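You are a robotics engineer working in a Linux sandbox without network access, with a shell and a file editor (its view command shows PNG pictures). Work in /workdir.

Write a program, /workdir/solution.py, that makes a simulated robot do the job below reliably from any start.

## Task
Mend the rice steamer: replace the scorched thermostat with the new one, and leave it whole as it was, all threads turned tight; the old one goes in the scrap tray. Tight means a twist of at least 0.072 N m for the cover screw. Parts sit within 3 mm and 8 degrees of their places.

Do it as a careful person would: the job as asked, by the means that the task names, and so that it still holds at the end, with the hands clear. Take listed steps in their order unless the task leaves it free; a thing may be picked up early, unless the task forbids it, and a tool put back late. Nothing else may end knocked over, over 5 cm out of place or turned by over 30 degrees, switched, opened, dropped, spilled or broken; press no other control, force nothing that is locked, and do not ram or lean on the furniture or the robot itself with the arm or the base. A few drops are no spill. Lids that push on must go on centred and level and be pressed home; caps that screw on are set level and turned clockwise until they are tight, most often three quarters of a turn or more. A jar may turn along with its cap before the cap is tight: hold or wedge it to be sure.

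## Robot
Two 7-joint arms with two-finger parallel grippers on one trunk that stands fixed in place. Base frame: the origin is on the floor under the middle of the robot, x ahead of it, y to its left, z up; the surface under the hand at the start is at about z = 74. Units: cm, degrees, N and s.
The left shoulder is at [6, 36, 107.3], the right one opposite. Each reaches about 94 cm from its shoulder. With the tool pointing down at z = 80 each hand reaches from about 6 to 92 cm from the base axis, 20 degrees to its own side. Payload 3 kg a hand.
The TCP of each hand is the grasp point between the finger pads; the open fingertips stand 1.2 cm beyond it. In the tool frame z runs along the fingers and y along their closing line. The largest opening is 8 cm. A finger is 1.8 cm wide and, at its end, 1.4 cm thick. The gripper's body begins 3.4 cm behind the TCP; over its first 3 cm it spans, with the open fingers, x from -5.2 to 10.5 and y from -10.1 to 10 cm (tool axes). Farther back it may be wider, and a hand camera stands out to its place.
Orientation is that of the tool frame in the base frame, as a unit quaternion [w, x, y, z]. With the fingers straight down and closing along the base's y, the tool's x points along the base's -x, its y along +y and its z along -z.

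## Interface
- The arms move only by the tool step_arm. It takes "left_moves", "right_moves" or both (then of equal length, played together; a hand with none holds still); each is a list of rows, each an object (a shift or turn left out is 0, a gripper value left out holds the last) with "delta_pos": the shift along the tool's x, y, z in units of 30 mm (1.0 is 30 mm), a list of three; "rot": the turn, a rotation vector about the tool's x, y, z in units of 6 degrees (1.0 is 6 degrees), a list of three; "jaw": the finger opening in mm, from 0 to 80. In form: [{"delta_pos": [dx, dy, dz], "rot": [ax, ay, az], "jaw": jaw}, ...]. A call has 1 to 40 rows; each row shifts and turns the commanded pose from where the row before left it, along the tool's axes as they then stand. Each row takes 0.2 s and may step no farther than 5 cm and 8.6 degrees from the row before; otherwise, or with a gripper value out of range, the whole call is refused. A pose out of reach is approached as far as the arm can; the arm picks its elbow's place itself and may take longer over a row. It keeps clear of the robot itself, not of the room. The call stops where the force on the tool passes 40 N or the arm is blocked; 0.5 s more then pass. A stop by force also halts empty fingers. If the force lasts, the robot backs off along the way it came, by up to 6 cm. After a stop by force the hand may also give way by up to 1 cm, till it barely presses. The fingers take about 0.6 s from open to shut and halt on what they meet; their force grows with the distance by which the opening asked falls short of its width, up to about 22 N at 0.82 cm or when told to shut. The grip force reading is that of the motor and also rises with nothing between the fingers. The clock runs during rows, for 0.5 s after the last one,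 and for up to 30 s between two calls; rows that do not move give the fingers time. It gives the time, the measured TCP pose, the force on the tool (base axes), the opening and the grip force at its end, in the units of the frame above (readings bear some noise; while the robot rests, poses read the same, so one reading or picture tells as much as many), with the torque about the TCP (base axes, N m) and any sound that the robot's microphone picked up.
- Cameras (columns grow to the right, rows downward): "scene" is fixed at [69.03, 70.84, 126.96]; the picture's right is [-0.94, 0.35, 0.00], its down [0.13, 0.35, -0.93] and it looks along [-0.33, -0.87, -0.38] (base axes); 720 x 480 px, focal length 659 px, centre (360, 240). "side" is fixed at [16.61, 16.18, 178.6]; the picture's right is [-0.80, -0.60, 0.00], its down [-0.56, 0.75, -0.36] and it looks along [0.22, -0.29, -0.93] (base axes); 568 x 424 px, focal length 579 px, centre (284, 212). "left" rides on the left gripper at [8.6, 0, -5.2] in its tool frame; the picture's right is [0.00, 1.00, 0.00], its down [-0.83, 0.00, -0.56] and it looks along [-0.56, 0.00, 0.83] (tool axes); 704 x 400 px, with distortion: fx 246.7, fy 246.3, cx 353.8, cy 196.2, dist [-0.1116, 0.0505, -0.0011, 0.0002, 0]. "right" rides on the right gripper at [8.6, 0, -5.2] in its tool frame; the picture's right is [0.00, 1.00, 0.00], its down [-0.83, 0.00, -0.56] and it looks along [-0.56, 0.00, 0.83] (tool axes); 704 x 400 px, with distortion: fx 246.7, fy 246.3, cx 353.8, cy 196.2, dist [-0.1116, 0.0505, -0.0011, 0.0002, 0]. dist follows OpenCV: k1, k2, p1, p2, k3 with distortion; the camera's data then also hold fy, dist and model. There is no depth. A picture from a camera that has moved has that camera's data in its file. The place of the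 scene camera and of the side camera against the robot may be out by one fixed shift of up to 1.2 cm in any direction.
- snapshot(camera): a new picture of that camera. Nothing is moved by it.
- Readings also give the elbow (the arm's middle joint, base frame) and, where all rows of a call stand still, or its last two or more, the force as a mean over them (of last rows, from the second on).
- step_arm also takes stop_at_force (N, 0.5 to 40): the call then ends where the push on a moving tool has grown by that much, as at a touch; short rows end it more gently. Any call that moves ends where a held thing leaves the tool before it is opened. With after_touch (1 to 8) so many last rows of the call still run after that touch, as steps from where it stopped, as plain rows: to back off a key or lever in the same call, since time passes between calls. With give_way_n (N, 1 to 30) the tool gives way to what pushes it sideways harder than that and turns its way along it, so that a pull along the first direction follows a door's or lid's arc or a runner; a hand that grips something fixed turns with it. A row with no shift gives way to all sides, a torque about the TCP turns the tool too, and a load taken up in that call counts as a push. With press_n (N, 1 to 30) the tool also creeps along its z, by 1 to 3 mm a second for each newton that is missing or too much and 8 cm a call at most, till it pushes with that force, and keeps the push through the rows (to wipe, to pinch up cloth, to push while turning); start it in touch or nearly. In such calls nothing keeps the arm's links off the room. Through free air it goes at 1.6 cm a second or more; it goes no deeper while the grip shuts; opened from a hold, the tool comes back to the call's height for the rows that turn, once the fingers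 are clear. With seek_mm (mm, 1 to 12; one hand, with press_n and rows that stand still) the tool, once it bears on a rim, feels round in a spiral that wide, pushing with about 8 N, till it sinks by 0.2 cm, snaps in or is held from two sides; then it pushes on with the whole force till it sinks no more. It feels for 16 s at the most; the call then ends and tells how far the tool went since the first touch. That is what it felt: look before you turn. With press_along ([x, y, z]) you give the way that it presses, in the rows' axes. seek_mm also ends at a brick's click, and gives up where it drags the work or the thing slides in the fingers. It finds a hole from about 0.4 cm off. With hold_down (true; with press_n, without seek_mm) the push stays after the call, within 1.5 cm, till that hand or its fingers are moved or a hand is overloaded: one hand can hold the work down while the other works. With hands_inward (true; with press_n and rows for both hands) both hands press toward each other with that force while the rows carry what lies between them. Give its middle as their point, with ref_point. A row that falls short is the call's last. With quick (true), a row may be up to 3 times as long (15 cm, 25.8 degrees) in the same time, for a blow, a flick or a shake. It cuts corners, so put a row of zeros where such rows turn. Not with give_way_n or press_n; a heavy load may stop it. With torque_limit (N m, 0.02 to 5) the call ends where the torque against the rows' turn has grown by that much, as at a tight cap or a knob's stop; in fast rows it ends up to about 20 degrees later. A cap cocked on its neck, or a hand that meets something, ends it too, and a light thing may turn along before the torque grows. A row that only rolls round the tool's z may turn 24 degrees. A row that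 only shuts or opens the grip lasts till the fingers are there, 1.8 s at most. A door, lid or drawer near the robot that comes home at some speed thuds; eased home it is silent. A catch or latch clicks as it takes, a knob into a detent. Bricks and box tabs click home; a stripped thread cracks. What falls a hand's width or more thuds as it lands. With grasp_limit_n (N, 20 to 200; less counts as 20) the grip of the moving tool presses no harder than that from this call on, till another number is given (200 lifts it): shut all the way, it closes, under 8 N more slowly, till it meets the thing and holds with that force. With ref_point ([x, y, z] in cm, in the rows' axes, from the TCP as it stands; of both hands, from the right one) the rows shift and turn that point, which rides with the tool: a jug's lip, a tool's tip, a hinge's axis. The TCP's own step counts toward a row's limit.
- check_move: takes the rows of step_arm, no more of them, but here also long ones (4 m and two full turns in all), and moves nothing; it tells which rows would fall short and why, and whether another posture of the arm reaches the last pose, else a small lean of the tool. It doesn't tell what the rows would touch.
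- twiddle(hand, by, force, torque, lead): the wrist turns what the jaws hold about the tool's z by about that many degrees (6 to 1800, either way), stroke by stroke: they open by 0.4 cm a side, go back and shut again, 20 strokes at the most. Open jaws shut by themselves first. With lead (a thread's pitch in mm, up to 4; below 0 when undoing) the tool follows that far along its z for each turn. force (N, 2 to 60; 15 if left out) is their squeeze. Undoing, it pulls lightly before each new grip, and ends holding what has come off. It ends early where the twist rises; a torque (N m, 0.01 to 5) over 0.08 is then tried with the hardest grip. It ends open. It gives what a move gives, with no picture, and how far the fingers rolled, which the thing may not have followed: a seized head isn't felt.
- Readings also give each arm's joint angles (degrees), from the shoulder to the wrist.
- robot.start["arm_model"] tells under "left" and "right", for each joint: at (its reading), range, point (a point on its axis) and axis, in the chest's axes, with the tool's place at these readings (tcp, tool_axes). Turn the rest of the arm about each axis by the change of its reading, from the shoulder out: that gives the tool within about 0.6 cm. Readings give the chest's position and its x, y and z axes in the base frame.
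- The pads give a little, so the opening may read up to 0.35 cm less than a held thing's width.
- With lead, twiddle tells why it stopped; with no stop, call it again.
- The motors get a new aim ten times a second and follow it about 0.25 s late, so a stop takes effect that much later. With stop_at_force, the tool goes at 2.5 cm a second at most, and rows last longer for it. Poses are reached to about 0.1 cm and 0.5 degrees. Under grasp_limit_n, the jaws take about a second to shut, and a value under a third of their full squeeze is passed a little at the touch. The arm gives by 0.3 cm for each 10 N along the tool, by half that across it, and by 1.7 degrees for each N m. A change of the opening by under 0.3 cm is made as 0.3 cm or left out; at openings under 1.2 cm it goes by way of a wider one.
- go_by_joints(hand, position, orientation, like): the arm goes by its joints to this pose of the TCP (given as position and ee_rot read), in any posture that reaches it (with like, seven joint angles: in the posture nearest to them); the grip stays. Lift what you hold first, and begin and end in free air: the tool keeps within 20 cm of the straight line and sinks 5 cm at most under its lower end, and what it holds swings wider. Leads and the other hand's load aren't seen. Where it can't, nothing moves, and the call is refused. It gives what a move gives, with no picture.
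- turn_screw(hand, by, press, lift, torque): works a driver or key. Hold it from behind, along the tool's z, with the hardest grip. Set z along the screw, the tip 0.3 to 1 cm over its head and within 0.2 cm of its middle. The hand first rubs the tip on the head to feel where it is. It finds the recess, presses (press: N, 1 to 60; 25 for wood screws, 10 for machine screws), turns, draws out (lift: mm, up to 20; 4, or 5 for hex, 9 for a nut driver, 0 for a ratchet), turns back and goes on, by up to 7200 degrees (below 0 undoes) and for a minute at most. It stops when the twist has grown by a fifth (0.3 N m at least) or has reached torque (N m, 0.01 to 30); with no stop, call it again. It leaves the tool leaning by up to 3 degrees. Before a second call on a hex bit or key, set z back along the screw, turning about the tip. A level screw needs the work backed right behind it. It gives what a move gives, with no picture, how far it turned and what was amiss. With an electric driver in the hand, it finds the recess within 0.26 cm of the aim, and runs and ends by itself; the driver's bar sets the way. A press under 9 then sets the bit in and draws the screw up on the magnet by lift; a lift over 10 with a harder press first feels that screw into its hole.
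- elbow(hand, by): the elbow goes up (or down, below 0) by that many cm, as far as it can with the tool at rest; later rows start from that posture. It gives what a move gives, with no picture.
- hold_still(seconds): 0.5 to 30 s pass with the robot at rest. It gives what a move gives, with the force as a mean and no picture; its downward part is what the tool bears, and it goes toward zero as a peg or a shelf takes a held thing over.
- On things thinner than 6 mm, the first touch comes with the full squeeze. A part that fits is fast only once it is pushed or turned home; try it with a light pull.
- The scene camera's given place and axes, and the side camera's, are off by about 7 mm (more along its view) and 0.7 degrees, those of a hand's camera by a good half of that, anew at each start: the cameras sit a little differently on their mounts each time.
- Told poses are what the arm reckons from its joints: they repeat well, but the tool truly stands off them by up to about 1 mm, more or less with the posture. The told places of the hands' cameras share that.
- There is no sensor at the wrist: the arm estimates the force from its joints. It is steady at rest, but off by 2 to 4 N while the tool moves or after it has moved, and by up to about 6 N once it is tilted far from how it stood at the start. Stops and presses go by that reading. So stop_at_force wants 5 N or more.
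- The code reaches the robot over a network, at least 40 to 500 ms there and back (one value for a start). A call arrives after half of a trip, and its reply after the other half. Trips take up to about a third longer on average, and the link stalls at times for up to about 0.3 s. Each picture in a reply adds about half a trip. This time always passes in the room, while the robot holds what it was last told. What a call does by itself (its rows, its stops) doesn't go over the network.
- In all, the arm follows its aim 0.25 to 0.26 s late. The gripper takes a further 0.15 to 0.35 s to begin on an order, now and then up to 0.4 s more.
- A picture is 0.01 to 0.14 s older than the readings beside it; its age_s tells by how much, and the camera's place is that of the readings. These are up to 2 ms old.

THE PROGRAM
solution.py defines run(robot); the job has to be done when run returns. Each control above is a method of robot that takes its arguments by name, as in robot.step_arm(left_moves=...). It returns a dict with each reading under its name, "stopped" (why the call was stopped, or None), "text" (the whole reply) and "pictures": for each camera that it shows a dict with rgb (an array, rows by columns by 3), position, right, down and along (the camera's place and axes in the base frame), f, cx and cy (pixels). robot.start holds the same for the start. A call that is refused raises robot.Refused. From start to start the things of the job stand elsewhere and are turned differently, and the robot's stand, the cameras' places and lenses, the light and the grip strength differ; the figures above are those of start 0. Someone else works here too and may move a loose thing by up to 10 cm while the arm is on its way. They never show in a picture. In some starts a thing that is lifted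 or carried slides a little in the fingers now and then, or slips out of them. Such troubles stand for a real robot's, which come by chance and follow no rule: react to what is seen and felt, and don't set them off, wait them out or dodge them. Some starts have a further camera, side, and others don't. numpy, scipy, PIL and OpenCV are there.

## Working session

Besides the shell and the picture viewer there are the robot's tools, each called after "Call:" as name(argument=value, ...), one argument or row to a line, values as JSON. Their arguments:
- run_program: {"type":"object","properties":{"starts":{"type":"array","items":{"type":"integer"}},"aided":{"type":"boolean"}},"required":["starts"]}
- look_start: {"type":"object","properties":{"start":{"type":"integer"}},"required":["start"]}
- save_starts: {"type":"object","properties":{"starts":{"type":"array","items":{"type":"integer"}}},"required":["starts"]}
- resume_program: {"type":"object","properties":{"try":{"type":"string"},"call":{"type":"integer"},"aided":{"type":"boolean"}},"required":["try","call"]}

Start 0 reads:
time_s: 0.0
left_position: [51.49, 24.53, 107.39]
left_ee_rot: [0.0, 0.0, 1.0, 0.0]
left_wrist_force: [0.0, 0.0, 0.0]
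left_torque: [0.0, 0.0, 0.0]
left_opening: 8.0
left_grasp_force: 0.0
left_joint angles: [8.5, -13.5, 5.4, 133.1, 1.5, 60.3, 13.0]
left_elbow: [6.49, 35.12, 139.89]
right_position: [55.42, -17.45, 114.31]
right_ee_rot: [0.0, 0.0, 1.0, 0.0]
right_wrist_force: [0.0, 0.0, 0.0]
right_torque: [0.0, 0.0, 0.0]
right_opening: 8.0
right_grasp_force: 0.0
right_joint angles: [14.8, -5.9, 5.5, 114.7, 0.6, 71.3, 20.1]
right_elbow: [10.61, -33.99, 139.6]
chest position: [0.0, -0.01, 107.29]
chest axes: [[1.0, 0.0004, 0.0], [-0.0004, 1.0, 0.0], [0.0, 0.0, 1.0]]
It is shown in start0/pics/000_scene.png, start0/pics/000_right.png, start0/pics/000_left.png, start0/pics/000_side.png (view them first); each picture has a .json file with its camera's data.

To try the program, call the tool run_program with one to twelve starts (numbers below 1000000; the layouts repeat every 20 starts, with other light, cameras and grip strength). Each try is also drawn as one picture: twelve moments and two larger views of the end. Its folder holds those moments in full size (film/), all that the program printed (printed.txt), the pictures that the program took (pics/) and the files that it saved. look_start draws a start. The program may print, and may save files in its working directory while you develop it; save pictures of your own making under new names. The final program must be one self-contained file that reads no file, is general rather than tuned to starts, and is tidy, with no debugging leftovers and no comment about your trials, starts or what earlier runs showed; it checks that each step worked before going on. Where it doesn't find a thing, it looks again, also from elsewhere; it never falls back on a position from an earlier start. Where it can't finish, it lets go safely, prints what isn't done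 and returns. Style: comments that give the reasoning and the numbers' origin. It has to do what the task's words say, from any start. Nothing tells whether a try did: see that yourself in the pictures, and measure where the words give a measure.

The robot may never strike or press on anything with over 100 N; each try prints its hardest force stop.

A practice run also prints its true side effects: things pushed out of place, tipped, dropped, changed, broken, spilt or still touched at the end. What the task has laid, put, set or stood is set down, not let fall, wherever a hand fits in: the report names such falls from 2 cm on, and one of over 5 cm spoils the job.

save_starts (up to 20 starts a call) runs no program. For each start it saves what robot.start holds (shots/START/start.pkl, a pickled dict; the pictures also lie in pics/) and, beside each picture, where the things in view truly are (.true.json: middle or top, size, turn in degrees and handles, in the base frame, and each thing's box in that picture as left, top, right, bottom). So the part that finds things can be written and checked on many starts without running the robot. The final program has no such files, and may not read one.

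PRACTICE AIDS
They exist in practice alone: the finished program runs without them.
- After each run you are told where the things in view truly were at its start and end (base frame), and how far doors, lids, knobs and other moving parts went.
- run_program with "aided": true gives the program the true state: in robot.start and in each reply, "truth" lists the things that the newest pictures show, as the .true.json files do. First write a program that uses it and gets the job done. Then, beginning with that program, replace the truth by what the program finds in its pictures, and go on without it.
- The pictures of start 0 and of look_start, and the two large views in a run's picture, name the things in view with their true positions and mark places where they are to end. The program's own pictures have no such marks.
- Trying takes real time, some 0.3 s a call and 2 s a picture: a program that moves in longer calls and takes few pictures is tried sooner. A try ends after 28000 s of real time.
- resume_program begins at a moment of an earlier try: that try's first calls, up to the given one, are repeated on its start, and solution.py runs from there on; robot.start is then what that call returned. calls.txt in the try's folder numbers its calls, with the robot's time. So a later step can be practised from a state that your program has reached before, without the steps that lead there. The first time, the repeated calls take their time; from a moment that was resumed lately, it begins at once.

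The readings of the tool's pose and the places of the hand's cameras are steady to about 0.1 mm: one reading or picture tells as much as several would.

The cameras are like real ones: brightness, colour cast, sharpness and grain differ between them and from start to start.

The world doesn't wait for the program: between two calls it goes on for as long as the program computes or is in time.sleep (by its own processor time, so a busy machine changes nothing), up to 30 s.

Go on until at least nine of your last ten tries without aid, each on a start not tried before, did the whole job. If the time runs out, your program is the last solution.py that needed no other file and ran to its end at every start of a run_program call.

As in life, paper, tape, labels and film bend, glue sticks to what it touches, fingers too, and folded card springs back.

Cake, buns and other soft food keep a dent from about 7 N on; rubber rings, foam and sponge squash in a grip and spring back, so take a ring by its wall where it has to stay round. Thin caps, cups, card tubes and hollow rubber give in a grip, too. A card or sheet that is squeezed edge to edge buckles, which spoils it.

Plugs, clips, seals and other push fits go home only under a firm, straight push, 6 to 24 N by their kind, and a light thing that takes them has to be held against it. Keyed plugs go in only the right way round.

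```bash
cd /workdir; ls -laR . | head -50; cat start0/pics/*.json; nproc; free -g; python3 -V; pip list 2>/dev/null
```

```text
.:
total 16
drwxr-xr-x  4 agent agent 4096 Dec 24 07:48 .
drwxr-xr-x 22 root  root  4096 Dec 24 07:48 ..
drwxr-xr-x  2 agent agent 4096 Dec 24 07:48 pics
drwxr-xr-x  3 agent agent 4096 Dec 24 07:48 start0

./pics:
total 8
drwxr-xr-x 2 agent agent 4096 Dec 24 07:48 .
drwxr-xr-x 4 agent agent 4096 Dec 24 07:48 ..

./start0:
total 12
drwxr-xr-x 3 agent agent 4096 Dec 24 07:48 .
drwxr-xr-x 4 agent agent 4096 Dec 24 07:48 ..
drwxr-xr-x 2 agent agent 4096 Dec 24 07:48 pics

./start0/pics:
total 1656
drwxr-xr-x 2 agent agent   4096 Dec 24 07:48 .
drwxr-xr-x 3 agent agent   4096 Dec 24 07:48 ..
-rw-r--r-- 1 agent agent    270 Jan  1  1970 000_left.json
-rw-r--r-- 1 agent agent 399323 Jan  1  1970 000_left.png
-rw-r--r-- 1 agent agent    275 Jan  1  1970 000_right.json
-rw-r--r-- 1 agent agent 423046 Jan  1  1970 000_right.png
-rw-r--r-- 1 agent agent    194 Jan  1  1970 000_scene.json
-rw-r--r-- 1 agent agent 433366 Jan  1  1970 000_scene.png
-rw-r--r-- 1 agent agent    196 Jan  1  1970 000_side.json
-rw-r--r-- 1 agent agent 408166 Jan  1  1970 000_side.png
{"position": [42.87, 24.51, 112.64], "right": [-0.001, 1.0, -0.0004], "down": [0.8267, 0.001, 0.5627], "along": [0.5627, 0.0003, -0.8267], "f": 246.7, "cx": 353.8, "cy": 196.2, "fy": 246.3, "dist": [-0.1116, 0.0505, -0.0011, 0.0002, 0], "model": "radial", "age_s": 0.05}{"position": [46.77, -17.53, 119.59], "right": [-0.0003, 1.0, -0.0003], "down": [0.8269, 0.0004, 0.5623], "along": [0.5623, -0.0001, -0.8269], "f": 246.7, "cx": 353.8, "cy": 196.2, "fy": 246.3, "dist": [-0.1116, 0.0505, -0.0011, 0.0002, 0], "model": "radial", "age_s": 0.027}{"position": [69.03, 70.84, 126.96], "right": [-0.9355, 0.3532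, 0.0], "down": [0.1335, 0.3535, -0.9259], "along": [-0.327, -0.8662, -0.3779], "f": 659.4, "cx": 360.0, "cy": 240.0, "age_s": 0.04}{"position": [16.61, 16.18, 178.6], "right": [-0.7999, -0.6002, 0.0], "down": [-0.5593, 0.7454, -0.3627], "along": [0.2177, -0.2901, -0.9319], "f": 578.6, "cx": 284.0, "cy": 212.0, "age_s": 0.046}2
               total        used        free      shared  buff/cache   available
Mem:               3           0           3           0           0           3
Swap:              0           0           0
Python 3.13.15
```

View /workdir/start0/pics/000_scene.png

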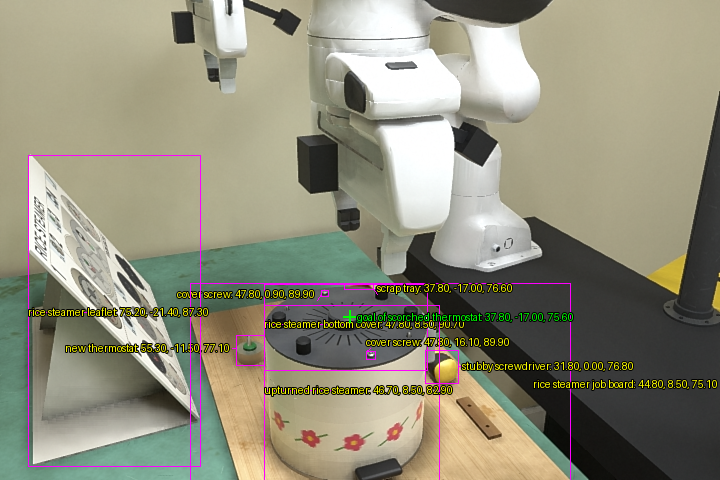

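View /workdir/start0/pics/000_right.png

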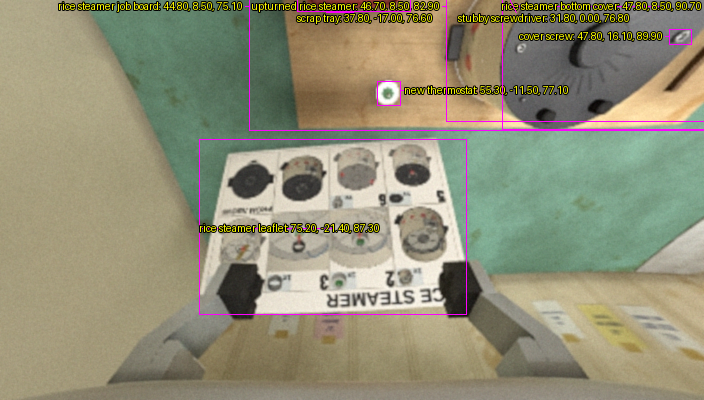

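View /workdir/start0/pics/000_left.png

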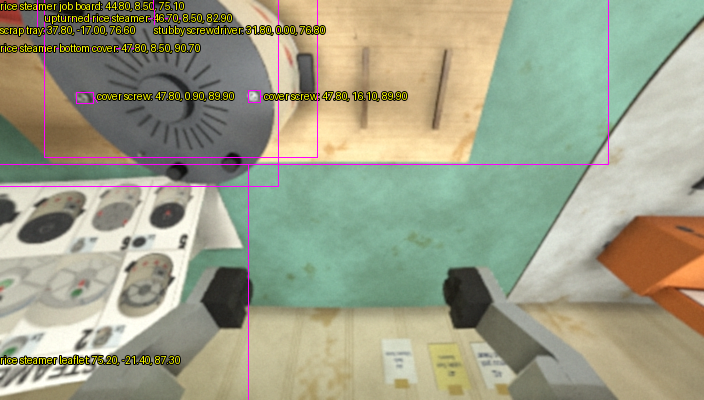

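View /workdir/start0/pics/000_side.png

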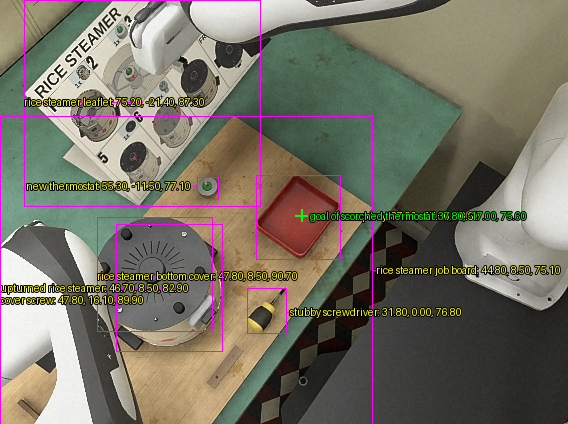

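Call:
save_starts(
  starts=[0,1,2,3,4,5,6,7,8,9,10,11,12,13,14,15,16,17,18,19],
)

```text
shots/0: start.pkl, pics/000_scene.true.json, pics/000_right.true.json, pics/000_left.true.json, pics/000_side.true.json
shots/1: start.pkl, pics/000_scene.true.json, pics/000_right.true.json, pics/000_left.true.json, pics/000_side.true.json
shots/2: start.pkl, pics/000_scene.true.json, pics/000_right.true.json, pics/000_left.true.json, pics/000_side.true.json
shots/3: start.pkl, pics/000_scene.true.json, pics/000_right.true.json, pics/000_left.true.json, pics/000_side.true.json
shots/4: start.pkl, pics/000_scene.true.json, pics/000_right.true.json, pics/000_left.true.json, pics/000_side.true.json
shots/5: start.pkl, pics/000_scene.true.json, pics/000_right.true.json, pics/000_left.true.json, pics/000_side.true.json
shots/6: start.pkl, pics/000_scene.true.json, pics/000_right.true.json, pics/000_left.true.json, pics/000_side.true.json
shots/7: start.pkl, pics/000_scene.true.json, pics/000_right.true.json, pics/000_left.true.json, pics/000_side.true.json
shots/8: start.pkl, pics/000_scene.true.json, pics/000_right.true.json, pics/000_left.true.json, pics/000_side.true.json
shots/9: start.pkl, pics/000_scene.true.json, pics/000_right.true.json, pics/000_left.true.json, pics/000_side.true.json
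shots/10: start.pkl, pics/000_scene.true.json, pics/000_right.true.json, pics/000_left.true.json, pics/000_side.true.json
shots/11: start.pkl, pics/000_scene.true.json, pics/000_right.true.json, pics/000_left.true.json, pics/000_side.true.json
shots/12: start.pkl, pics/000_scene.true.json, pics/000_right.true.json, pics/000_left.true.json, pics/000_side.true.json
shots/13: start.pkl, pics/000_scene.true.json, pics/000_right.true.json, pics/000_left.true.json, pics/000_side.true.json
shots/14: start.pkl, pics/000_scene.true.json, pics/000_right.true.json, pics/000_left.true.json, pics/000_side.true.json
shots/15: start.pkl, pics/000_scene.true.json, pics/000_right.true.json, pics/000_left.true.json, pics/000_side.true.json
shots/16: start.pkl, pics/000_scene.true.json, pics/000_right.true.json, pics/000_left.true.json, pics/000_side.true.json
shots/17: start.pkl, pics/000_scene.true.json, pics/000_right.true.json, pics/000_left.true.json, pics/000_side.true.json
shots/18: start.pkl, pics/000_scene.true.json, pics/000_right.true.json, pics/000_left.true.json, pics/000_side.true.json
shots/19: start.pkl, pics/000_scene.true.json, pics/000_right.true.json, pics/000_left.true.json, pics/000_side.true.json
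```

```bash
cd /workdir; ls -R shots | head -40; cat shots/0/pics/*side.true.json; python3 -c "
import numpy, scipy, cv2, PIL; print(numpy.__version__, scipy.__version__, cv2.__version__, PIL.__version__)
import matplotlib"
```

```text
shots:
0
1
10
11
12
13
14
15
16
17
18
19
2
3
4
5
6
7
8
9

shots/0:
pics
start.pkl

shots/0/pics:
000_left.json
000_left.png
000_left.true.json
000_right.json
000_right.png
000_right.true.json
000_scene.json
000_scene.png
000_scene.true.json
000_side.json
000_side.png
000_side.true.json

{"time_s": 0.0, "things": [{"name": "new thermostat", "centre": [55.3, -11.5, 77.1], "size": [3.8, 3.8, 3.9], "yaw": 156.0, "tilt": 0, "foot_top_z": [75.2, 79.1], "box": [197, 177, 218, 199]}, {"name": "rice steamer bottom cover", "centre": [47.8, 8.5, 90.7], "size": [18.4, 18.4, 1.8], "yaw": -90.0, "tilt": 0, "foot_top_z": [89.8, 91.6], "box": [97, 217, 212, 331]}, {"name": "cover screw", "centre": [47.8, 16.1, 89.9], "size": [0.9, 0.9, 1.2], "yaw": -90.0, "tilt": 0, "foot_top_z": [89.3, 90.5], "box": [117, 307, 123, 313]}, {"name": "cover screw", "centre": [47.8, 0.9, 89.9], "size": [0.9, 0.9, 1.2], "yaw": -90.0, "tilt": 0, "foot_top_z": [89.3, 90.5]}, {"name": "scrap", "top": [37.8, -17.0, 75.6], "size": [12.4, 10.4], "yaw": -90.0}, {"name": "upturned rice steamer", "centre": [46.7, 8.5, 82.9], "size": [22.4, 20.7, 15.4], "yaw": -90.0, "tilt": 0, "foot_top_z": [75.2, 90.6], "box": [116, 224, 222, 351]}, {"name": "rice steamer job board", "centre": [44.8, 8.5, 75.1], "size": [72.0, 34.0, 2.2], "yaw": -90.0, "tilt": 0, "foot_top_z": [74.0, 76.2], "box": [0, 116, 372, 424]}, {"name": "rice steamer leaflet", "centre": [75.2, -21.4, 87.3], "size": [42.0, 19.3, 26.5], "yaw": -86.0, "tilt": 0, "foot_top_z": [74.0, 100.5], "box": [24, 0, 260, 206]}, {"name": "scrap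 tray", "centre": [37.8, -17.0, 76.6], "size": [13.0, 11.0, 2.8], "yaw": -90.0, "tilt": 0, "foot_top_z": [75.2, 78.0], "box": [256, 175, 340, 259]}, {"name": "stubby screwdriver", "centre": [31.8, 0.0, 76.8], "size": [9.5, 3.6, 3.3], "yaw": -90.0, "tilt": 0, "foot_top_z": [75.2, 78.5], "handles": [[31.8, 2.6, 76.8]], "box": [247, 288, 286, 333]}]}2.3.5 1.16.1 4.12.0 12.3.0Traceback (most recent call last):
  File "<string>", line 3, in <module>
    import matplotlib
ModuleNotFoundError: No module named 'matplotlib'
```

```bash
cd /workdir; cat > /tmp/t.py <<'E'
import json,glob,pickle
for s in range(20):
    d={}
    for f in glob.glob(f'shots/{s}/pics/*.true.json'):
        for t in json.load(open(f))['things']:
            k=(t['name'],tuple(t.get('centre',t.get('top'))))
            d[k]=t
    st=pickle.load(open(f'shots/{s}/start.pkl','rb'))
    print('---',s,st['left_position'],st['right_position'],list(st['pictures']), st['chest position'] if 'chest position' in st else '')
    for k in sorted(d):
        t=d[k]; print('   ',k,t['size'],t['yaw'],t.get('handles',''))
print(st.keys())
print(st['text'])
print(st['arm_model'])
E
python3 /tmp/t.py
```

```text
--- 0 [51.49, 24.53, 107.39] [55.42, -17.45, 114.31] ['scene', 'right', 'left', 'side'] [0.0, -0.01, 107.29]
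    ('cover screw', (47.8, 0.9, 89.9)) [0.9, 0.9, 1.2] -90.0 
    ('cover screw', (47.8, 16.1, 89.9)) [0.9, 0.9, 1.2] -90.0 
    ('new thermostat', (55.3, -11.5, 77.1)) [3.8, 3.8, 3.9] 156.0 
    ('rice steamer bottom cover', (47.8, 8.5, 90.7)) [18.4, 18.4, 1.8] -90.0 
    ('rice steamer job board', (44.8, 8.5, 75.1)) [72.0, 34.0, 2.2] -90.0 
    ('rice steamer leaflet', (75.2, -21.4, 87.3)) [42.0, 19.3, 26.5] -86.0 
    ('scrap', (37.8, -17.0, 75.6)) [12.4, 10.4] -90.0 
    ('scrap tray', (37.8, -17.0, 76.6)) [13.0, 11.0, 2.8] -90.0 
    ('stubby screwdriver', (31.8, 0.0, 76.8)) [9.5, 3.6, 3.3] -90.0 [[31.8, 2.6, 76.8]]
    ('upturned rice steamer', (46.7, 8.5, 82.9)) [22.4, 20.7, 15.4] -90.0 
--- 1 [55.3, 27.39, 113.32] [52.83, -19.01, 114.36] ['scene', 'right', 'left', 'side'] [-0.01, 0.02, 107.3]
    ('new thermostat', (61.1, -8.1, 77.1)) [3.8, 3.8, 3.9] 111.0 
    ('rice steamer bottom cover', (57.8, 8.5, 90.7)) [18.4, 18.4, 1.8] -90.0 
    ('rice steamer job board', (54.8, 8.5, 75.1)) [72.0, 34.0, 2.2] -90.0 
    ('scrap', (47.8, -17.0, 75.6)) [12.4, 10.4] -90.0 
    ('scrap tray', (47.8, -17.0, 76.6)) [13.0, 11.0, 2.8] -90.0 
    ('stubby screwdriver', (41.8, 0.0, 76.8)) [9.5, 3.6, 3.3] -90.0 [[41.8, 2.6, 76.8]]
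    ('upturned rice steamer', (56.7, 8.5, 82.9)) [22.4, 20.7, 15.4] -90.0 
--- 2 [43.54, 29.63, 114.96] [58.19, -19.78, 116.29] ['scene', 'right', 'left', 'side'] [0.01, -0.02, 107.3]
    ('cover screw', (47.8, 5.9, 89.9)) [0.9, 0.9, 1.2] -90.0 
    ('cover screw', (47.8, 21.1, 89.9)) [0.9, 0.9, 1.2] -90.0 
    ('new thermostat', (57.2, -5.2, 77.1)) [3.8, 3.8, 3.9] 92.0 
    ('rice steamer bottom cover', (47.8, 13.5, 90.7)) [18.4, 18.4, 1.8] -90.0 
    ('rice steamer job board', (44.8, 13.5, 75.1)) [72.0, 34.0, 2.2] -90.0 
    ('rice steamer leaflet', (79.6, -13.9, 87.3)) [42.0, 19.3, 26.5] -99.0 
    ('scrap', (37.8, -12.0, 75.6)) [12.4, 10.4] -90.0 
    ('upturned rice steamer', (46.7, 13.5, 82.9)) [22.4, 20.7, 15.4] -90.0 
--- 3 [65.96, 17.93, 110.78] [52.58, -28.67, 110.57] ['scene', 'right', 'left', 'side'] [-0.0, -0.0, 107.3]
    ('cover screw', (57.8, -4.1, 89.9)) [0.9, 0.9, 1.2] -90.0 
    ('cover screw', (57.8, 11.1, 89.9)) [0.9, 0.9, 1.2] -90.0 
    ('new thermostat', (66.2, -14.9, 77.1)) [3.8, 3.8, 3.9] 36.0 
    ('rice steamer bottom cover', (57.8, 3.5, 90.7)) [18.4, 18.4, 1.8] -90.0 
    ('rice steamer job board', (54.8, 3.5, 75.1)) [72.0, 34.0, 2.2] -90.0 
    ('rice steamer leaflet', (85.5, -24.0, 87.3)) [42.0, 19.3, 26.5] -94.0 
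    ('scrap', (47.8, -22.0, 75.6)) [12.4, 10.4] -90.0 
    ('scrap tray', (47.8, -22.0, 76.6)) [13.0, 11.0, 2.8] -90.0 
    ('stubby screwdriver', (41.8, -5.0, 76.8)) [9.5, 3.6, 3.3] -90.0 [[41.8, -2.4, 76.8]]
    ('upturned rice steamer', (56.7, 3.5, 82.9)) [22.4, 20.7, 15.4] -90.0 
--- 4 [47.52, 24.67, 112.44] [63.71, -18.17, 113.75] ['scene', 'right', 'left', 'side'] [-0.02, 0.02, 107.31]
    ('cover screw', (57.8, 21.1, 89.9)) [0.9, 0.9, 1.2] -90.0 
    ('new thermostat', (69.1, -6.9, 77.1)) [3.8, 3.8, 3.9] 45.0 
    ('rice steamer bottom cover', (57.8, 13.5, 90.7)) [18.4, 18.4, 1.8] -90.0 
    ('rice steamer job board', (54.8, 13.5, 75.1)) [72.0, 34.0, 2.2] -90.0 
    ('rice steamer leaflet', (84.0, -12.0, 87.3)) [42.0, 19.3, 26.5] -92.0 
    ('scrap', (47.8, -12.0, 75.6)) [12.4, 10.4] -90.0 
    ('scrap tray', (47.8, -12.0, 76.6)) [13.0, 11.0, 2.8] -90.0 
    ('stubby screwdriver', (41.8, 5.0, 76.8)) [9.5, 3.6, 3.3] -90.0 [[41.8, 7.6, 76.8]]
    ('upturned rice steamer', (56.7, 13.5, 82.9)) [22.4, 20.7, 15.4] -90.0 
--- 5 [54.33, 26.32, 115.01] [63.06, -28.0, 113.4] ['scene', 'right', 'left', 'side'] [0.01, 0.0, 107.3]
    ('cover screw', (52.8, 0.9, 89.9)) [0.9, 0.9, 1.2] -90.0 
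    ('cover screw', (52.8, 16.1, 89.9)) [0.9, 0.9, 1.2] -90.0 
    ('new thermostat', (59.2, -11.9, 77.1)) [3.8, 3.8, 3.9] -19.0 
    ('rice steamer bottom cover', (52.8, 8.5, 90.7)) [18.4, 18.4, 1.8] -90.0 
    ('rice steamer job board', (49.8, 8.5, 75.1)) [72.0, 34.0, 2.2] -90.0 
    ('rice steamer leaflet', (85.7, -18.5, 87.3)) [42.0, 19.3, 26.5] -82.0 
    ('scrap', (42.8, -17.0, 75.6)) [12.4, 10.4] -90.0 
    ('scrap tray', (42.8, -17.0, 76.6)) [13.0, 11.0, 2.8] -90.0 
    ('upturned rice steamer', (51.7, 8.5, 82.9)) [22.4, 20.7, 15.4] -90.0 
--- 6 [49.2, 29.56, 110.83] [65.65, -15.27, 111.8] ['scene', 'right', 'left', 'side'] [-0.02, 0.02, 107.3]
    ('cover screw', (57.8, 5.9, 89.9)) [0.9, 0.9, 1.2] -90.0 
    ('cover screw', (57.8, 21.1, 89.9)) [0.9, 0.9, 1.2] -90.0 
    ('new thermostat', (69.5, -6.5, 77.1)) [3.8, 3.8, 3.9] -108.0 
    ('rice steamer bottom cover', (57.8, 13.5, 90.7)) [18.4, 18.4, 1.8] -90.0 
    ('rice steamer job board', (54.8, 13.5, 75.1)) [72.0, 34.0, 2.2] -90.0 
    ('rice steamer leaflet', (89.0, -15.5, 87.3)) [42.0, 19.3, 26.5] -99.0 
    ('scrap', (47.8, -12.0, 75.6)) [12.4, 10.4] -90.0 
    ('scrap tray', (47.8, -12.0, 76.6)) [13.0, 11.0, 2.8] -90.0 
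    ('stubby screwdriver', (41.8, 5.0, 76.8)) [9.5, 3.6, 3.3] -90.0 [[41.8, 7.6, 76.8]]
    ('upturned rice steamer', (56.7, 13.5, 82.9)) [22.4, 20.7, 15.4] -90.0 
--- 7 [52.4, 25.93, 116.22] [65.01, -23.68, 114.1] ['scene', 'right', 'left', 'side'] [0.0, 0.01, 107.3]
    ('cover screw', (57.8, 5.9, 89.9)) [0.9, 0.9, 1.2] -90.0 
    ('cover screw', (57.8, 21.1, 89.9)) [0.9, 0.9, 1.2] -90.0 
    ('new thermostat', (68.7, -3.4, 77.1)) [3.8, 3.8, 3.9] -47.0 
    ('rice steamer bottom cover', (57.8, 13.5, 90.7)) [18.4, 18.4, 1.8] -90.0 
    ('rice steamer job board', (54.8, 13.5, 75.1)) [72.0, 34.0, 2.2] -90.0 
    ('rice steamer leaflet', (89.1, -14.5, 87.3)) [42.0, 19.3, 26.5] -88.0 
    ('scrap', (53.1, -10.9, 75.6)) [12.4, 10.4] 82.0 
    ('scrap tray', (53.1, -10.9, 76.6)) [13.0, 11.0, 2.8] 82.0 
    ('upturned rice steamer', (56.7, 13.5, 82.9)) [22.4, 20.7, 15.4] -90.0 
--- 8 [44.95, 26.96, 110.24] [65.24, -21.37, 114.16] ['scene', 'right', 'left', 'side'] [-0.01, -0.01, 107.3]
    ('cover screw', (52.8, 5.9, 89.9)) [0.9, 0.9, 1.2] -90.0 
    ('cover screw', (52.8, 21.1, 89.9)) [0.9, 0.9, 1.2] -90.0 
    ('new thermostat', (59.1, -5.9, 77.1)) [3.8, 3.8, 3.9] 124.0 
    ('rice steamer bottom cover', (52.8, 13.5, 90.7)) [18.4, 18.4, 1.8] -90.0 
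    ('rice steamer job board', (49.8, 13.5, 75.1)) [72.0, 34.0, 2.2] -90.0 
    ('rice steamer leaflet', (85.0, -13.9, 87.3)) [42.0, 19.3, 26.5] -90.0 
    ('scrap', (42.8, -12.0, 75.6)) [12.4, 10.4] -90.0 
    ('stubby screwdriver', (36.8, 5.0, 76.8)) [9.5, 3.6, 3.3] -90.0 [[36.8, 7.6, 76.8]]
    ('upturned rice steamer', (51.7, 13.5, 82.9)) [22.4, 20.7, 15.4] -90.0 
--- 9 [56.43, 27.79, 115.27] [56.92, -13.13, 110.27] ['scene', 'right', 'left', 'side'] [-0.01, -0.0, 107.31]
    ('cover screw', (47.8, 5.9, 89.9)) [0.9, 0.9, 1.2] -90.0 
    ('cover screw', (47.8, 21.1, 89.9)) [0.9, 0.9, 1.2] -90.0 
    ('new thermostat', (58.8, -5.0, 77.1)) [3.8, 3.8, 3.9] 168.0 
    ('rice steamer bottom cover', (47.8, 13.5, 90.7)) [18.4, 18.4, 1.8] -90.0 
    ('rice steamer job board', (44.8, 13.5, 75.1)) [72.0, 34.0, 2.2] -90.0 
    ('rice steamer leaflet', (79.3, -10.0, 87.3)) [42.0, 19.3, 26.5] -105.0 
    ('scrap', (37.8, -12.0, 75.6)) [12.4, 10.4] -90.0 
    ('scrap tray', (37.8, -12.0, 76.6)) [13.0, 11.0, 2.8] -90.0 
    ('upturned rice steamer', (46.7, 13.5, 82.9)) [22.4, 20.7, 15.4] -90.0 
--- 10 [56.6, 33.04, 107.93] [59.19, -14.91, 110.37] ['scene', 'right', 'left', 'side'] [-0.0, -0.0, 107.29]
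    ('cover screw', (47.8, 0.9, 89.9)) [0.9, 0.9, 1.2] -90.0 
    ('cover screw', (47.8, 16.1, 89.9)) [0.9, 0.9, 1.2] -90.0 
    ('new thermostat', (52.2, -8.7, 77.1)) [3.8, 3.8, 3.9] 78.0 
    ('rice steamer bottom cover', (47.8, 8.5, 90.7)) [18.4, 18.4, 1.8] -90.0 
    ('rice steamer job board', (44.8, 8.5, 75.1)) [72.0, 34.0, 2.2] -90.0 
    ('rice steamer leaflet', (76.1, -14.0, 87.3)) [42.0, 19.3, 26.5] -96.0 
    ('scrap', (37.8, -17.0, 75.6)) [12.4, 10.4] -90.0 
    ('scrap tray', (37.8, -17.0, 76.6)) [13.0, 11.0, 2.8] -90.0 
    ('upturned rice steamer', (46.7, 8.5, 82.9)) [22.4, 20.7, 15.4] -90.0 
--- 11 [58.41, 28.43, 110.53] [58.84, -21.62, 108.15] ['scene', 'right', 'left', 'side'] [0.01, -0.01, 107.3]
    ('cover screw', (52.8, -4.1, 89.9)) [0.9, 0.9, 1.2] -90.0 
    ('cover screw', (52.8, 11.1, 89.9)) [0.9, 0.9, 1.2] -90.0 
    ('new thermostat', (58.7, -13.2, 77.1)) [3.8, 3.8, 3.9] 16.0 
    ('rice steamer bottom cover', (52.8, 3.5, 90.7)) [18.4, 18.4, 1.8] -90.0 
    ('rice steamer job board', (49.8, 3.5, 75.1)) [72.0, 34.0, 2.2] -90.0 
    ('rice steamer leaflet', (80.0, -25.6, 87.3)) [42.0, 19.3, 26.5] -86.0 
    ('scrap', (42.8, -22.0, 75.6)) [12.4, 10.4] -90.0 
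    ('scrap tray', (42.8, -22.0, 76.6)) [13.0, 11.0, 2.8] -90.0 
    ('stubby screwdriver', (36.8, -5.0, 76.8)) [9.5, 3.6, 3.3] -90.0 [[36.8, -2.4, 76.8]]
    ('upturned rice steamer', (51.7, 3.5, 82.9)) [22.4, 20.7, 15.4] -90.0 
--- 12 [60.18, 16.86, 111.62] [47.45, -19.73, 113.71] ['scene', 'right', 'left', 'side'] [-0.0, 0.02, 107.29]
    ('cover screw', (57.8, -4.1, 89.9)) [0.9, 0.9, 1.2] -90.0 
    ('cover screw', (57.8, 11.1, 89.9)) [0.9, 0.9, 1.2] -90.0 
    ('new thermostat', (66.1, -15.6, 77.1)) [3.8, 3.8, 3.9] -145.0 
    ('rice steamer bottom cover', (57.8, 3.5, 90.7)) [18.4, 18.4, 1.8] -90.0 
    ('rice steamer job board', (54.8, 3.5, 75.1)) [72.0, 34.0, 2.2] -90.0 
    ('scrap', (47.8, -22.0, 75.6)) [12.4, 10.4] -90.0 
    ('scrap tray', (47.8, -22.0, 76.6)) [13.0, 11.0, 2.8] -90.0 
    ('stubby screwdriver', (41.8, -5.0, 76.8)) [9.5, 3.6, 3.3] -90.0 [[41.8, -2.4, 76.8]]
    ('upturned rice steamer', (56.7, 3.5, 82.9)) [22.4, 20.7, 15.4] -90.0 
--- 13 [61.58, 21.89, 110.1] [59.34, -27.46, 111.72] ['scene', 'right', 'left', 'side'] [0.01, 0.0, 107.3]
    ('cover screw', (57.8, 0.9, 89.9)) [0.9, 0.9, 1.2] -90.0 
    ('cover screw', (57.8, 16.1, 89.9)) [0.9, 0.9, 1.2] -90.0 
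    ('new thermostat', (62.9, -12.9, 77.1)) [3.8, 3.8, 3.9] 127.0 
    ('rice steamer bottom cover', (57.8, 8.5, 90.7)) [18.4, 18.4, 1.8] -90.0 
    ('rice steamer job board', (54.8, 8.5, 75.1)) [72.0, 34.0, 2.2] -90.0 
    ('rice steamer leaflet', (87.0, -20.1, 87.3)) [42.0, 19.3, 26.5] -83.0 
    ('scrap', (47.8, -17.0, 75.6)) [12.4, 10.4] -90.0 
    ('scrap tray', (47.8, -17.0, 76.6)) [13.0, 11.0, 2.8] -90.0 
    ('stubby screwdriver', (41.8, 0.0, 76.8)) [9.5, 3.6, 3.3] -90.0 [[41.8, 2.6, 76.8]]
    ('upturned rice steamer', (56.7, 8.5, 82.9)) [22.4, 20.7, 15.4] -90.0 
--- 14 [56.53, 25.79, 106.75] [50.87, -16.65, 116.8] ['scene', 'right', 'left', 'side'] [-0.0, -0.0, 107.3]
    ('cover screw', (57.8, 0.9, 89.9)) [0.9, 0.9, 1.2] -90.0 
    ('cover screw', (57.8, 16.1, 89.9)) [0.9, 0.9, 1.2] -90.0 
    ('new thermostat', (65.8, -10.8, 77.1)) [3.8, 3.8, 3.9] -66.0 
    ('rice steamer bottom cover', (57.8, 8.5, 90.7)) [18.4, 18.4, 1.8] -90.0 
    ('rice steamer job board', (54.8, 8.5, 75.1)) [72.0, 34.0, 2.2] -90.0 
    ('scrap', (53.3, -15.5, 75.6)) [12.4, 10.4] -177.0 
    ('scrap tray', (53.3, -15.5, 76.6)) [13.0, 11.0, 2.8] -177.0 
    ('stubby screwdriver', (41.8, 0.0, 76.8)) [9.5, 3.6, 3.3] -90.0 [[41.8, 2.6, 76.8]]
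    ('upturned rice steamer', (56.7, 8.5, 82.9)) [22.4, 20.7, 15.4] -90.0 
--- 15 [55.75, 21.35, 114.01] [57.56, -23.6, 115.36] ['scene', 'right', 'left', 'side'] [-0.0, -0.0, 107.29]
    ('cover screw', (52.8, -4.1, 89.9)) [0.9, 0.9, 1.2] -90.0 
    ('cover screw', (52.8, 11.1, 89.9)) [0.9, 0.9, 1.2] -90.0 
    ('new thermostat', (58.7, -15.7, 77.1)) [3.8, 3.8, 3.9] -111.0 
    ('rice steamer bottom cover', (52.8, 3.5, 90.7)) [18.4, 18.4, 1.8] -90.0 
    ('rice steamer job board', (49.8, 3.5, 75.1)) [72.0, 34.0, 2.2] -90.0 
    ('rice steamer leaflet', (84.9, -25.2, 87.3)) [42.0, 19.3, 26.5] -102.0 
    ('scrap', (42.8, -22.0, 75.6)) [12.4, 10.4] -90.0 
    ('scrap tray', (42.8, -22.0, 76.6)) [13.0, 11.0, 2.8] -90.0 
    ('upturned rice steamer', (51.7, 3.5, 82.9)) [22.4, 20.7, 15.4] -90.0 
--- 16 [53.86, 23.38, 109.3] [66.05, -23.08, 115.83] ['scene', 'right', 'left', 'side'] [0.0, 0.01, 107.29]
    ('cover screw', (52.8, 0.9, 89.9)) [0.9, 0.9, 1.2] -90.0 
    ('cover screw', (52.8, 16.1, 89.9)) [0.9, 0.9, 1.2] -90.0 
    ('new thermostat', (63.1, -8.9, 77.1)) [3.8, 3.8, 3.9] -118.0 
    ('rice steamer bottom cover', (52.8, 8.5, 90.7)) [18.4, 18.4, 1.8] -90.0 
    ('rice steamer job board', (49.8, 8.5, 75.1)) [72.0, 34.0, 2.2] -90.0 
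    ('rice steamer leaflet', (82.4, -17.7, 87.3)) [42.0, 19.3, 26.5] -102.0 
    ('scrap', (42.8, -17.0, 75.6)) [12.4, 10.4] -90.0 
    ('stubby screwdriver', (36.8, 0.0, 76.8)) [9.5, 3.6, 3.3] -90.0 [[36.8, 2.6, 76.8]]
    ('upturned rice steamer', (51.7, 8.5, 82.9)) [22.4, 20.7, 15.4] -90.0 
--- 17 [48.65, 17.17, 108.21] [58.09, -24.18, 114.56] ['scene', 'right', 'left', 'side'] [0.01, 0.01, 107.3]
    ('cover screw', (52.8, 0.9, 89.9)) [0.9, 0.9, 1.2] -90.0 
    ('cover screw', (52.8, 16.1, 89.9)) [0.9, 0.9, 1.2] -90.0 
    ('new thermostat', (56.2, -12.8, 77.1)) [3.8, 3.8, 3.9] -80.0 
    ('rice steamer bottom cover', (52.8, 8.5, 90.7)) [18.4, 18.4, 1.8] -90.0 
    ('rice steamer job board', (49.8, 8.5, 75.1)) [72.0, 34.0, 2.2] -90.0 
    ('rice steamer leaflet', (79.4, -20.7, 87.3)) [42.0, 19.3, 26.5] -94.0 
    ('scrap', (42.8, -17.0, 75.6)) [12.4, 10.4] -90.0 
    ('scrap tray', (42.8, -17.0, 76.6)) [13.0, 11.0, 2.8] -90.0 
    ('stubby screwdriver', (36.8, 0.0, 76.8)) [9.5, 3.6, 3.3] -90.0 [[36.8, 2.6, 76.8]]
    ('upturned rice steamer', (51.7, 8.5, 82.9)) [22.4, 20.7, 15.4] -90.0 
--- 18 [44.56, 26.17, 114.42] [46.44, -22.63, 111.68] ['scene', 'right', 'left', 'side'] [0.01, 0.0, 107.3]
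    ('cover screw', (57.8, 0.9, 89.9)) [0.9, 0.9, 1.2] -90.0 
    ('cover screw', (57.8, 16.1, 89.9)) [0.9, 0.9, 1.2] -90.0 
    ('new thermostat', (67.5, -12.0, 77.1)) [3.8, 3.8, 3.9] 78.0 
    ('rice steamer bottom cover', (57.8, 8.5, 90.7)) [18.4, 18.4, 1.8] -90.0 
    ('rice steamer job board', (54.8, 8.5, 75.1)) [72.0, 34.0, 2.2] -90.0 
    ('scrap', (47.8, -17.0, 75.6)) [12.4, 10.4] -90.0 
    ('scrap tray', (47.8, -17.0, 76.6)) [13.0, 11.0, 2.8] -90.0 
    ('stubby screwdriver', (41.8, 0.0, 76.8)) [9.5, 3.6, 3.3] -90.0 [[41.8, 2.6, 76.8]]
    ('upturned rice steamer', (56.7, 8.5, 82.9)) [22.4, 20.7, 15.4] -90.0 
--- 19 [60.03, 29.36, 112.86] [53.95, -9.03, 114.7] ['scene', 'right', 'left', 'side'] [-0.0, -0.0, 107.31]
    ('cover screw', (47.8, 5.9, 89.9)) [0.9, 0.9, 1.2] -90.0 
    ('cover screw', (47.8, 21.1, 89.9)) [0.9, 0.9, 1.2] -90.0 
    ('new thermostat', (55.7, -6.3, 77.1)) [3.8, 3.8, 3.9] -14.0 
    ('rice steamer bottom cover', (47.8, 13.5, 90.7)) [18.4, 18.4, 1.8] -90.0 
    ('rice steamer job board', (44.8, 13.5, 75.1)) [72.0, 34.0, 2.2] -90.0 
    ('rice steamer leaflet', (80.4, -8.7, 87.3)) [42.0, 19.3, 26.5] -90.0 
    ('scrap', (37.8, -12.0, 75.6)) [12.4, 10.4] -90.0 
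    ('scrap tray', (37.8, -12.0, 76.6)) [13.0, 11.0, 2.8] -90.0 
    ('upturned rice steamer', (46.7, 13.5, 82.9)) [22.4, 20.7, 15.4] -90.0 
dict_keys(['stopped', 'text', 'time_s', 'left_position', 'left_ee_rot', 'left_wrist_force', 'left_torque', 'left_opening', 'left_grasp_force', 'left_joint angles', 'left_elbow', 'right_position', 'right_ee_rot', 'right_wrist_force', 'right_torque', 'right_opening', 'right_grasp_force', 'right_joint angles', 'right_elbow', 'chest position', 'chest axes', 'pictures', 'arm_model'])
time_s: 0.0
left_position: [60.03, 29.36, 112.86]
left_ee_rot: [0.0, 0.0, 1.0, 0.0]
left_wrist_force: [0.0, 0.0, 0.0]
left_torque: [0.0, 0.0, 0.0]
left_opening: 8.01
left_grasp_force: 0.0
left_joint angles: [4.2, -2.7, 2.7, 113.1, 0.1, 69.6, 6.9]
left_elbow: [12.69, 35.09, 139.31]
right_position: [53.95, -9.03, 114.7]
right_ee_rot: [0.0, 0.0, 1.0, 0.0]
right_wrist_force: [0.0, 0.0, 0.0]
right_torque: [0.0, 0.0, 0.0]
right_opening: 8.01
right_grasp_force: 0.1
right_joint angles: [22.5, -2.0, 6.7, 109.7, 0.2, 72.4, 29.2]
right_elbow: [12.2, -32.4, 139.2]
chest position: [-0.0, -0.0, 107.31]
chest axes: [[1.0, 0.0, 0.0], [0.0, 1.0, 0.0], [0.0, 0.0, 1.0]]
{'left': {'at': [4.22, -2.67, 2.73, 113.11, 0.13, 69.59, 6.88], 'range': [[-164.0, 164.0], [-99.0, 99.0], [-164.0, 164.0], [6.0, 174.0], [-164.0, 164.0], [-33.0, 179.0], [-209.0, 119.0]], 'point': [[6.0, 36.0, 0.0], [6.0, 36.0, 0.0], [4.53, 36.11, 31.57], [12.71, 35.11, 31.95], [51.29, 30.42, 26.27], [51.29, 30.42, 26.27], [60.02, 29.37, 15.56]], 'axis': [[0.0, 0.0, -1.0], [0.0736, 0.9973, 0.0], [0.0465, -0.0034, -0.9989], [0.1209, 0.9927, 0.0022], [-0.9302, 0.1125, 0.3493], [0.1201, 0.9928, 0.0001], [0.0005, -0.0001, 1.0]], 'slides': [False, False, False, False, False, False, False], 'tcp': [60.02, 29.37, 5.56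], 'tool_axes': [[-1.0, 0.0003, 0.0005], [0.0003, 1.0, 0.0001], [-0.0005, 0.0001, -1.0]]}, 'right': {'at': [22.52, -2.03, 6.72, 109.68, 0.24, 72.35, 29.17], 'range': [[-164.0, 164.0], [-99.0, 99.0], [-164.0, 164.0], [6.0, 174.0], [-164.0, 164.0], [-33.0, 179.0], [-209.0, 119.0]], 'point': [[6.0, -36.0, 0.0], [6.0, -36.0, 0.0], [4.97, -36.43, 31.58], [12.16, -32.4, 31.87], [46.28, -13.32, 28.08], [46.28, -13.32, 28.08], [53.96, -9.03, 17.38]], 'axis': [[0.0, 0.0, 1.0], [-0.3831, 0.9237, 0.0], [-0.0328, -0.0136, 0.9994], [-0.4885, 0.8725, -0.0042], [0.832, 0.4644, -0.3034], [-0.4874, 0.8732, -0.0001], [-0.0002, -0.0002, -1.0]], 'slides': [False, False, False, False, False, False, False], 'tcp': [53.96, -9.03, 7.38], 'tool_axes': [[-1.0, 0.0, 0.0002], [0.0, 1.0, -0.0002], [-0.0002, -0.0002, -1.0]]}}
```

```bash
cd /workdir; cat > /tmp/m.py <<'E'
import pickle,cv2,numpy as np
for cam in ['scene','side']:
  for part in range(2):
    ims=[]
    for s in range(part*10,part*10+10):
        st=pickle.load(open(f'shots/{s}/start.pkl','rb'))
        im=st['pictures'][cam]['rgb'][:,:,::-1].copy()
        im=cv2.resize(im,(480,340))
        cv2.putText(im,str(s),(5,20),0,0.7,(0,0,255),2)
        ims.append(im)
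    ims+= [np.zeros_like(im)]*2
    cv2.imwrite(f'/tmp/{cam}{part}.png',np.vstack([np.hstack(ims[i*4:i*4+4]) for i in range(3)]))
for s in range(20):
    st=pickle.load(open(f'shots/{s}/start.pkl','rb'))
    for c,p in st['pictures'].items():
        print(s,c,p['rgb'].shape,{k:(np.round(v,2).tolist() if not isinstance(v,str) else v) for k,v in p.items() if k not in('rgb','right','down')})
E
python3 /tmp/m.py | head -30
```

```text
0 scene (480, 720, 3) {'position': [69.03, 70.84, 126.96], 'along': [-0.33, -0.87, -0.38], 'f': 659.4, 'cx': 360.0, 'cy': 240.0, 'age_s': 0.04}
0 right (400, 704, 3) {'position': [46.77, -17.53, 119.59], 'along': [0.56, -0.0, -0.83], 'f': 246.7, 'cx': 353.8, 'cy': 196.2, 'fy': 246.3, 'dist': [-0.11, 0.05, -0.0, 0.0, 0.0], 'model': 'radial', 'age_s': 0.03}
0 left (400, 704, 3) {'position': [42.87, 24.51, 112.64], 'along': [0.56, 0.0, -0.83], 'f': 246.7, 'cx': 353.8, 'cy': 196.2, 'fy': 246.3, 'dist': [-0.11, 0.05, -0.0, 0.0, 0.0], 'model': 'radial', 'age_s': 0.05}
0 side (424, 568, 3) {'position': [16.61, 16.18, 178.6], 'along': [0.22, -0.29, -0.93], 'f': 578.6, 'cx': 284.0, 'cy': 212.0, 'age_s': 0.05}
1 scene (480, 720, 3) {'position': [31.09, 5.73, 180.46], 'along': [0.25, -0.1, -0.96], 'f': 593.9, 'cx': 360.0, 'cy': 240.0, 'age_s': 0.06}
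1 right (400, 704, 3) {'position': [44.2, -18.88, 119.64], 'along': [0.56, 0.0, -0.83], 'f': 246.7, 'cx': 353.8, 'cy': 196.2, 'fy': 246.3, 'dist': [-0.11, 0.05, -0.0, 0.0, 0.0], 'model': 'radial', 'age_s': 0.05}
1 left (400, 704, 3) {'position': [46.67, 27.39, 118.55], 'along': [0.56, 0.0, -0.83], 'f': 246.7, 'cx': 353.8, 'cy': 196.2, 'fy': 246.3, 'dist': [-0.11, 0.05, -0.0, 0.0, 0.0], 'model': 'radial', 'age_s': 0.05}
1 side (424, 568, 3) {'position': [96.6, 57.52, 192.48], 'along': [-0.31, -0.53, -0.79], 'f': 582.5, 'cx': 284.0, 'cy': 212.0, 'age_s': 0.06}
2 scene (480, 720, 3) {'position': [91.58, 68.01, 116.91], 'along': [-0.57, -0.78, -0.26], 'f': 659.4, 'cx': 360.0, 'cy': 240.0, 'age_s': 0.04}
2 right (400, 704, 3) {'position': [49.64, -19.72, 121.55], 'along': [0.56, 0.0, -0.83], 'f': 246.7, 'cx': 353.8, 'cy': 196.2, 'fy': 246.3, 'dist': [-0.11, 0.05, -0.0, 0.0, 0.0], 'model': 'radial', 'age_s': 0.05}
2 left (400, 704, 3) {'position': [34.91, 29.64, 120.2], 'along': [0.56, 0.0, -0.83], 'f': 246.7, 'cx': 353.8, 'cy': 196.2, 'fy': 246.3, 'dist': [-0.11, 0.05, -0.0, 0.0, 0.0], 'model': 'radial', 'age_s': 0.03}
2 side (424, 568, 3) {'position': [15.67, -1.95, 177.67], 'along': [0.26, 0.07, -0.96], 'f': 510.0, 'cx': 284.0, 'cy': 212.0, 'age_s': 0.04}
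3 scene (480, 720, 3) {'position': [24.36, 8.76, 175.7], 'along': [0.27, -0.26, -0.93], 'f': 576.0, 'cx': 360.0, 'cy': 240.0, 'age_s': 0.03}
3 right (400, 704, 3) {'position': [43.93, -28.6, 115.86], 'along': [0.56, 0.0, -0.83], 'f': 246.7, 'cx': 353.8, 'cy': 196.2, 'fy': 246.3, 'dist': [-0.11, 0.05, -0.0, 0.0, 0.0], 'model': 'radial', 'age_s': 0.03}
3 left (400, 704, 3) {'position': [57.33, 17.97, 116.04], 'along': [0.56, 0.0, -0.83], 'f': 246.7, 'cx': 353.8, 'cy': 196.2, 'fy': 246.3, 'dist': [-0.11, 0.05, -0.0, 0.0, 0.0], 'model': 'radial', 'age_s': 0.05}
3 side (424, 568, 3) {'position': [78.15, 154.73, 223.67], 'along': [-0.13, -0.78, -0.62], 'f': 582.5, 'cx': 284.0, 'cy': 212.0, 'age_s': 0.05}
4 scene (480, 720, 3) {'position': [72.77, -5.42, 176.43], 'along': [-0.24, 0.1, -0.96], 'f': 500.5, 'cx': 360.0, 'cy': 240.0, 'age_s': 0.1}
4 right (400, 704, 3) {'position': [55.08, -18.05, 119.1], 'along': [0.56, 0.0, -0.83], 'f': 246.7, 'cx': 353.8, 'cy': 196.2, 'fy': 246.3, 'dist': [-0.11, 0.05, -0.0, 0.0, 0.0], 'model': 'radial', 'age_s': 0.12}
4 left (400, 704, 3) {'position': [38.86, 24.71, 117.72], 'along': [0.56, -0.0, -0.83], 'f': 246.7, 'cx': 353.8, 'cy': 196.2, 'fy': 246.3, 'dist': [-0.11, 0.05, -0.0, 0.0, 0.0], 'model': 'radial', 'age_s': 0.09}
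4 side (424, 568, 3) {'position': [-3.05, 54.99, 130.75], 'along': [0.68, -0.62, -0.39], 'f': 582.5, 'cx': 284.0, 'cy': 212.0, 'age_s': 0.1}
5 scene (480, 720, 3) {'position': [23.76, 1.43, 183.03], 'along': [0.25, -0.05, -0.97], 'f': 659.4, 'cx': 360.0, 'cy': 240.0, 'age_s': 0.03}
5 right (400, 704, 3) {'position': [54.28, -28.06, 118.69], 'along': [0.56, 0.0, -0.83], 'f': 246.7, 'cx': 353.8, 'cy': 196.2, 'fy': 246.3, 'dist': [-0.11, 0.05, -0.0, 0.0, 0.0], 'model': 'radial', 'age_s': 0.05}
5 left (400, 704, 3) {'position': [45.65, 26.3, 120.26], 'along': [0.56, 0.0, -0.83], 'f': 246.7, 'cx': 353.8, 'cy': 196.2, 'fy': 246.3, 'dist': [-0.11, 0.05, -0.0, 0.0, 0.0], 'model': 'radial', 'age_s': 0.04}
5 side (424, 568, 3) {'position': [19.84, 59.42, 153.56], 'along': [0.27, -0.7, -0.66], 'f': 582.5, 'cx': 284.0, 'cy': 212.0, 'age_s': 0.02}
6 scene (480, 720, 3) {'position': [73.2, 72.06, 138.51], 'along': [-0.26, -0.82, -0.52], 'f': 659.4, 'cx': 360.0, 'cy': 240.0, 'age_s': 0.07}
6 right (400, 704, 3) {'position': [56.95, -15.19, 117.12], 'along': [0.56, 0.0, -0.83], 'f': 246.7, 'cx': 353.8, 'cy': 196.2, 'fy': 246.3, 'dist': [-0.11, 0.05, -0.0, 0.0, 0.0], 'model': 'radial', 'age_s': 0.05}
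6 left (400, 704, 3) {'position': [40.5, 29.57, 116.04], 'along': [0.57, 0.0, -0.82], 'f': 246.7, 'cx': 353.8, 'cy': 196.2, 'fy': 246.3, 'dist': [-0.11, 0.05, -0.0, 0.0, 0.0], 'model': 'radial', 'age_s': 0.04}
6 side (424, 568, 3) {'position': [24.64, 12.31, 176.74], 'along': [0.32, -0.1, -0.94], 'f': 582.5, 'cx': 284.0, 'cy': 212.0, 'age_s': 0.05}
7 scene (480, 720, 3) {'position': [33.02, 2.5, 179.48], 'along': [0.22, 0.01, -0.98], 'f': 651.8, 'cx': 360.0, 'cy': 240.0, 'age_s': 0.04}
7 right (400, 704, 3) {'position': [56.51, -23.7, 119.43], 'along': [0.56, -0.0, -0.83], 'f': 246.7, 'cx': 353.8, 'cy': 196.2, 'fy': 246.3, 'dist': [-0.11, 0.05, -0.0, 0.0, 0.0], 'model': 'radial', 'age_s': 0.05}
```

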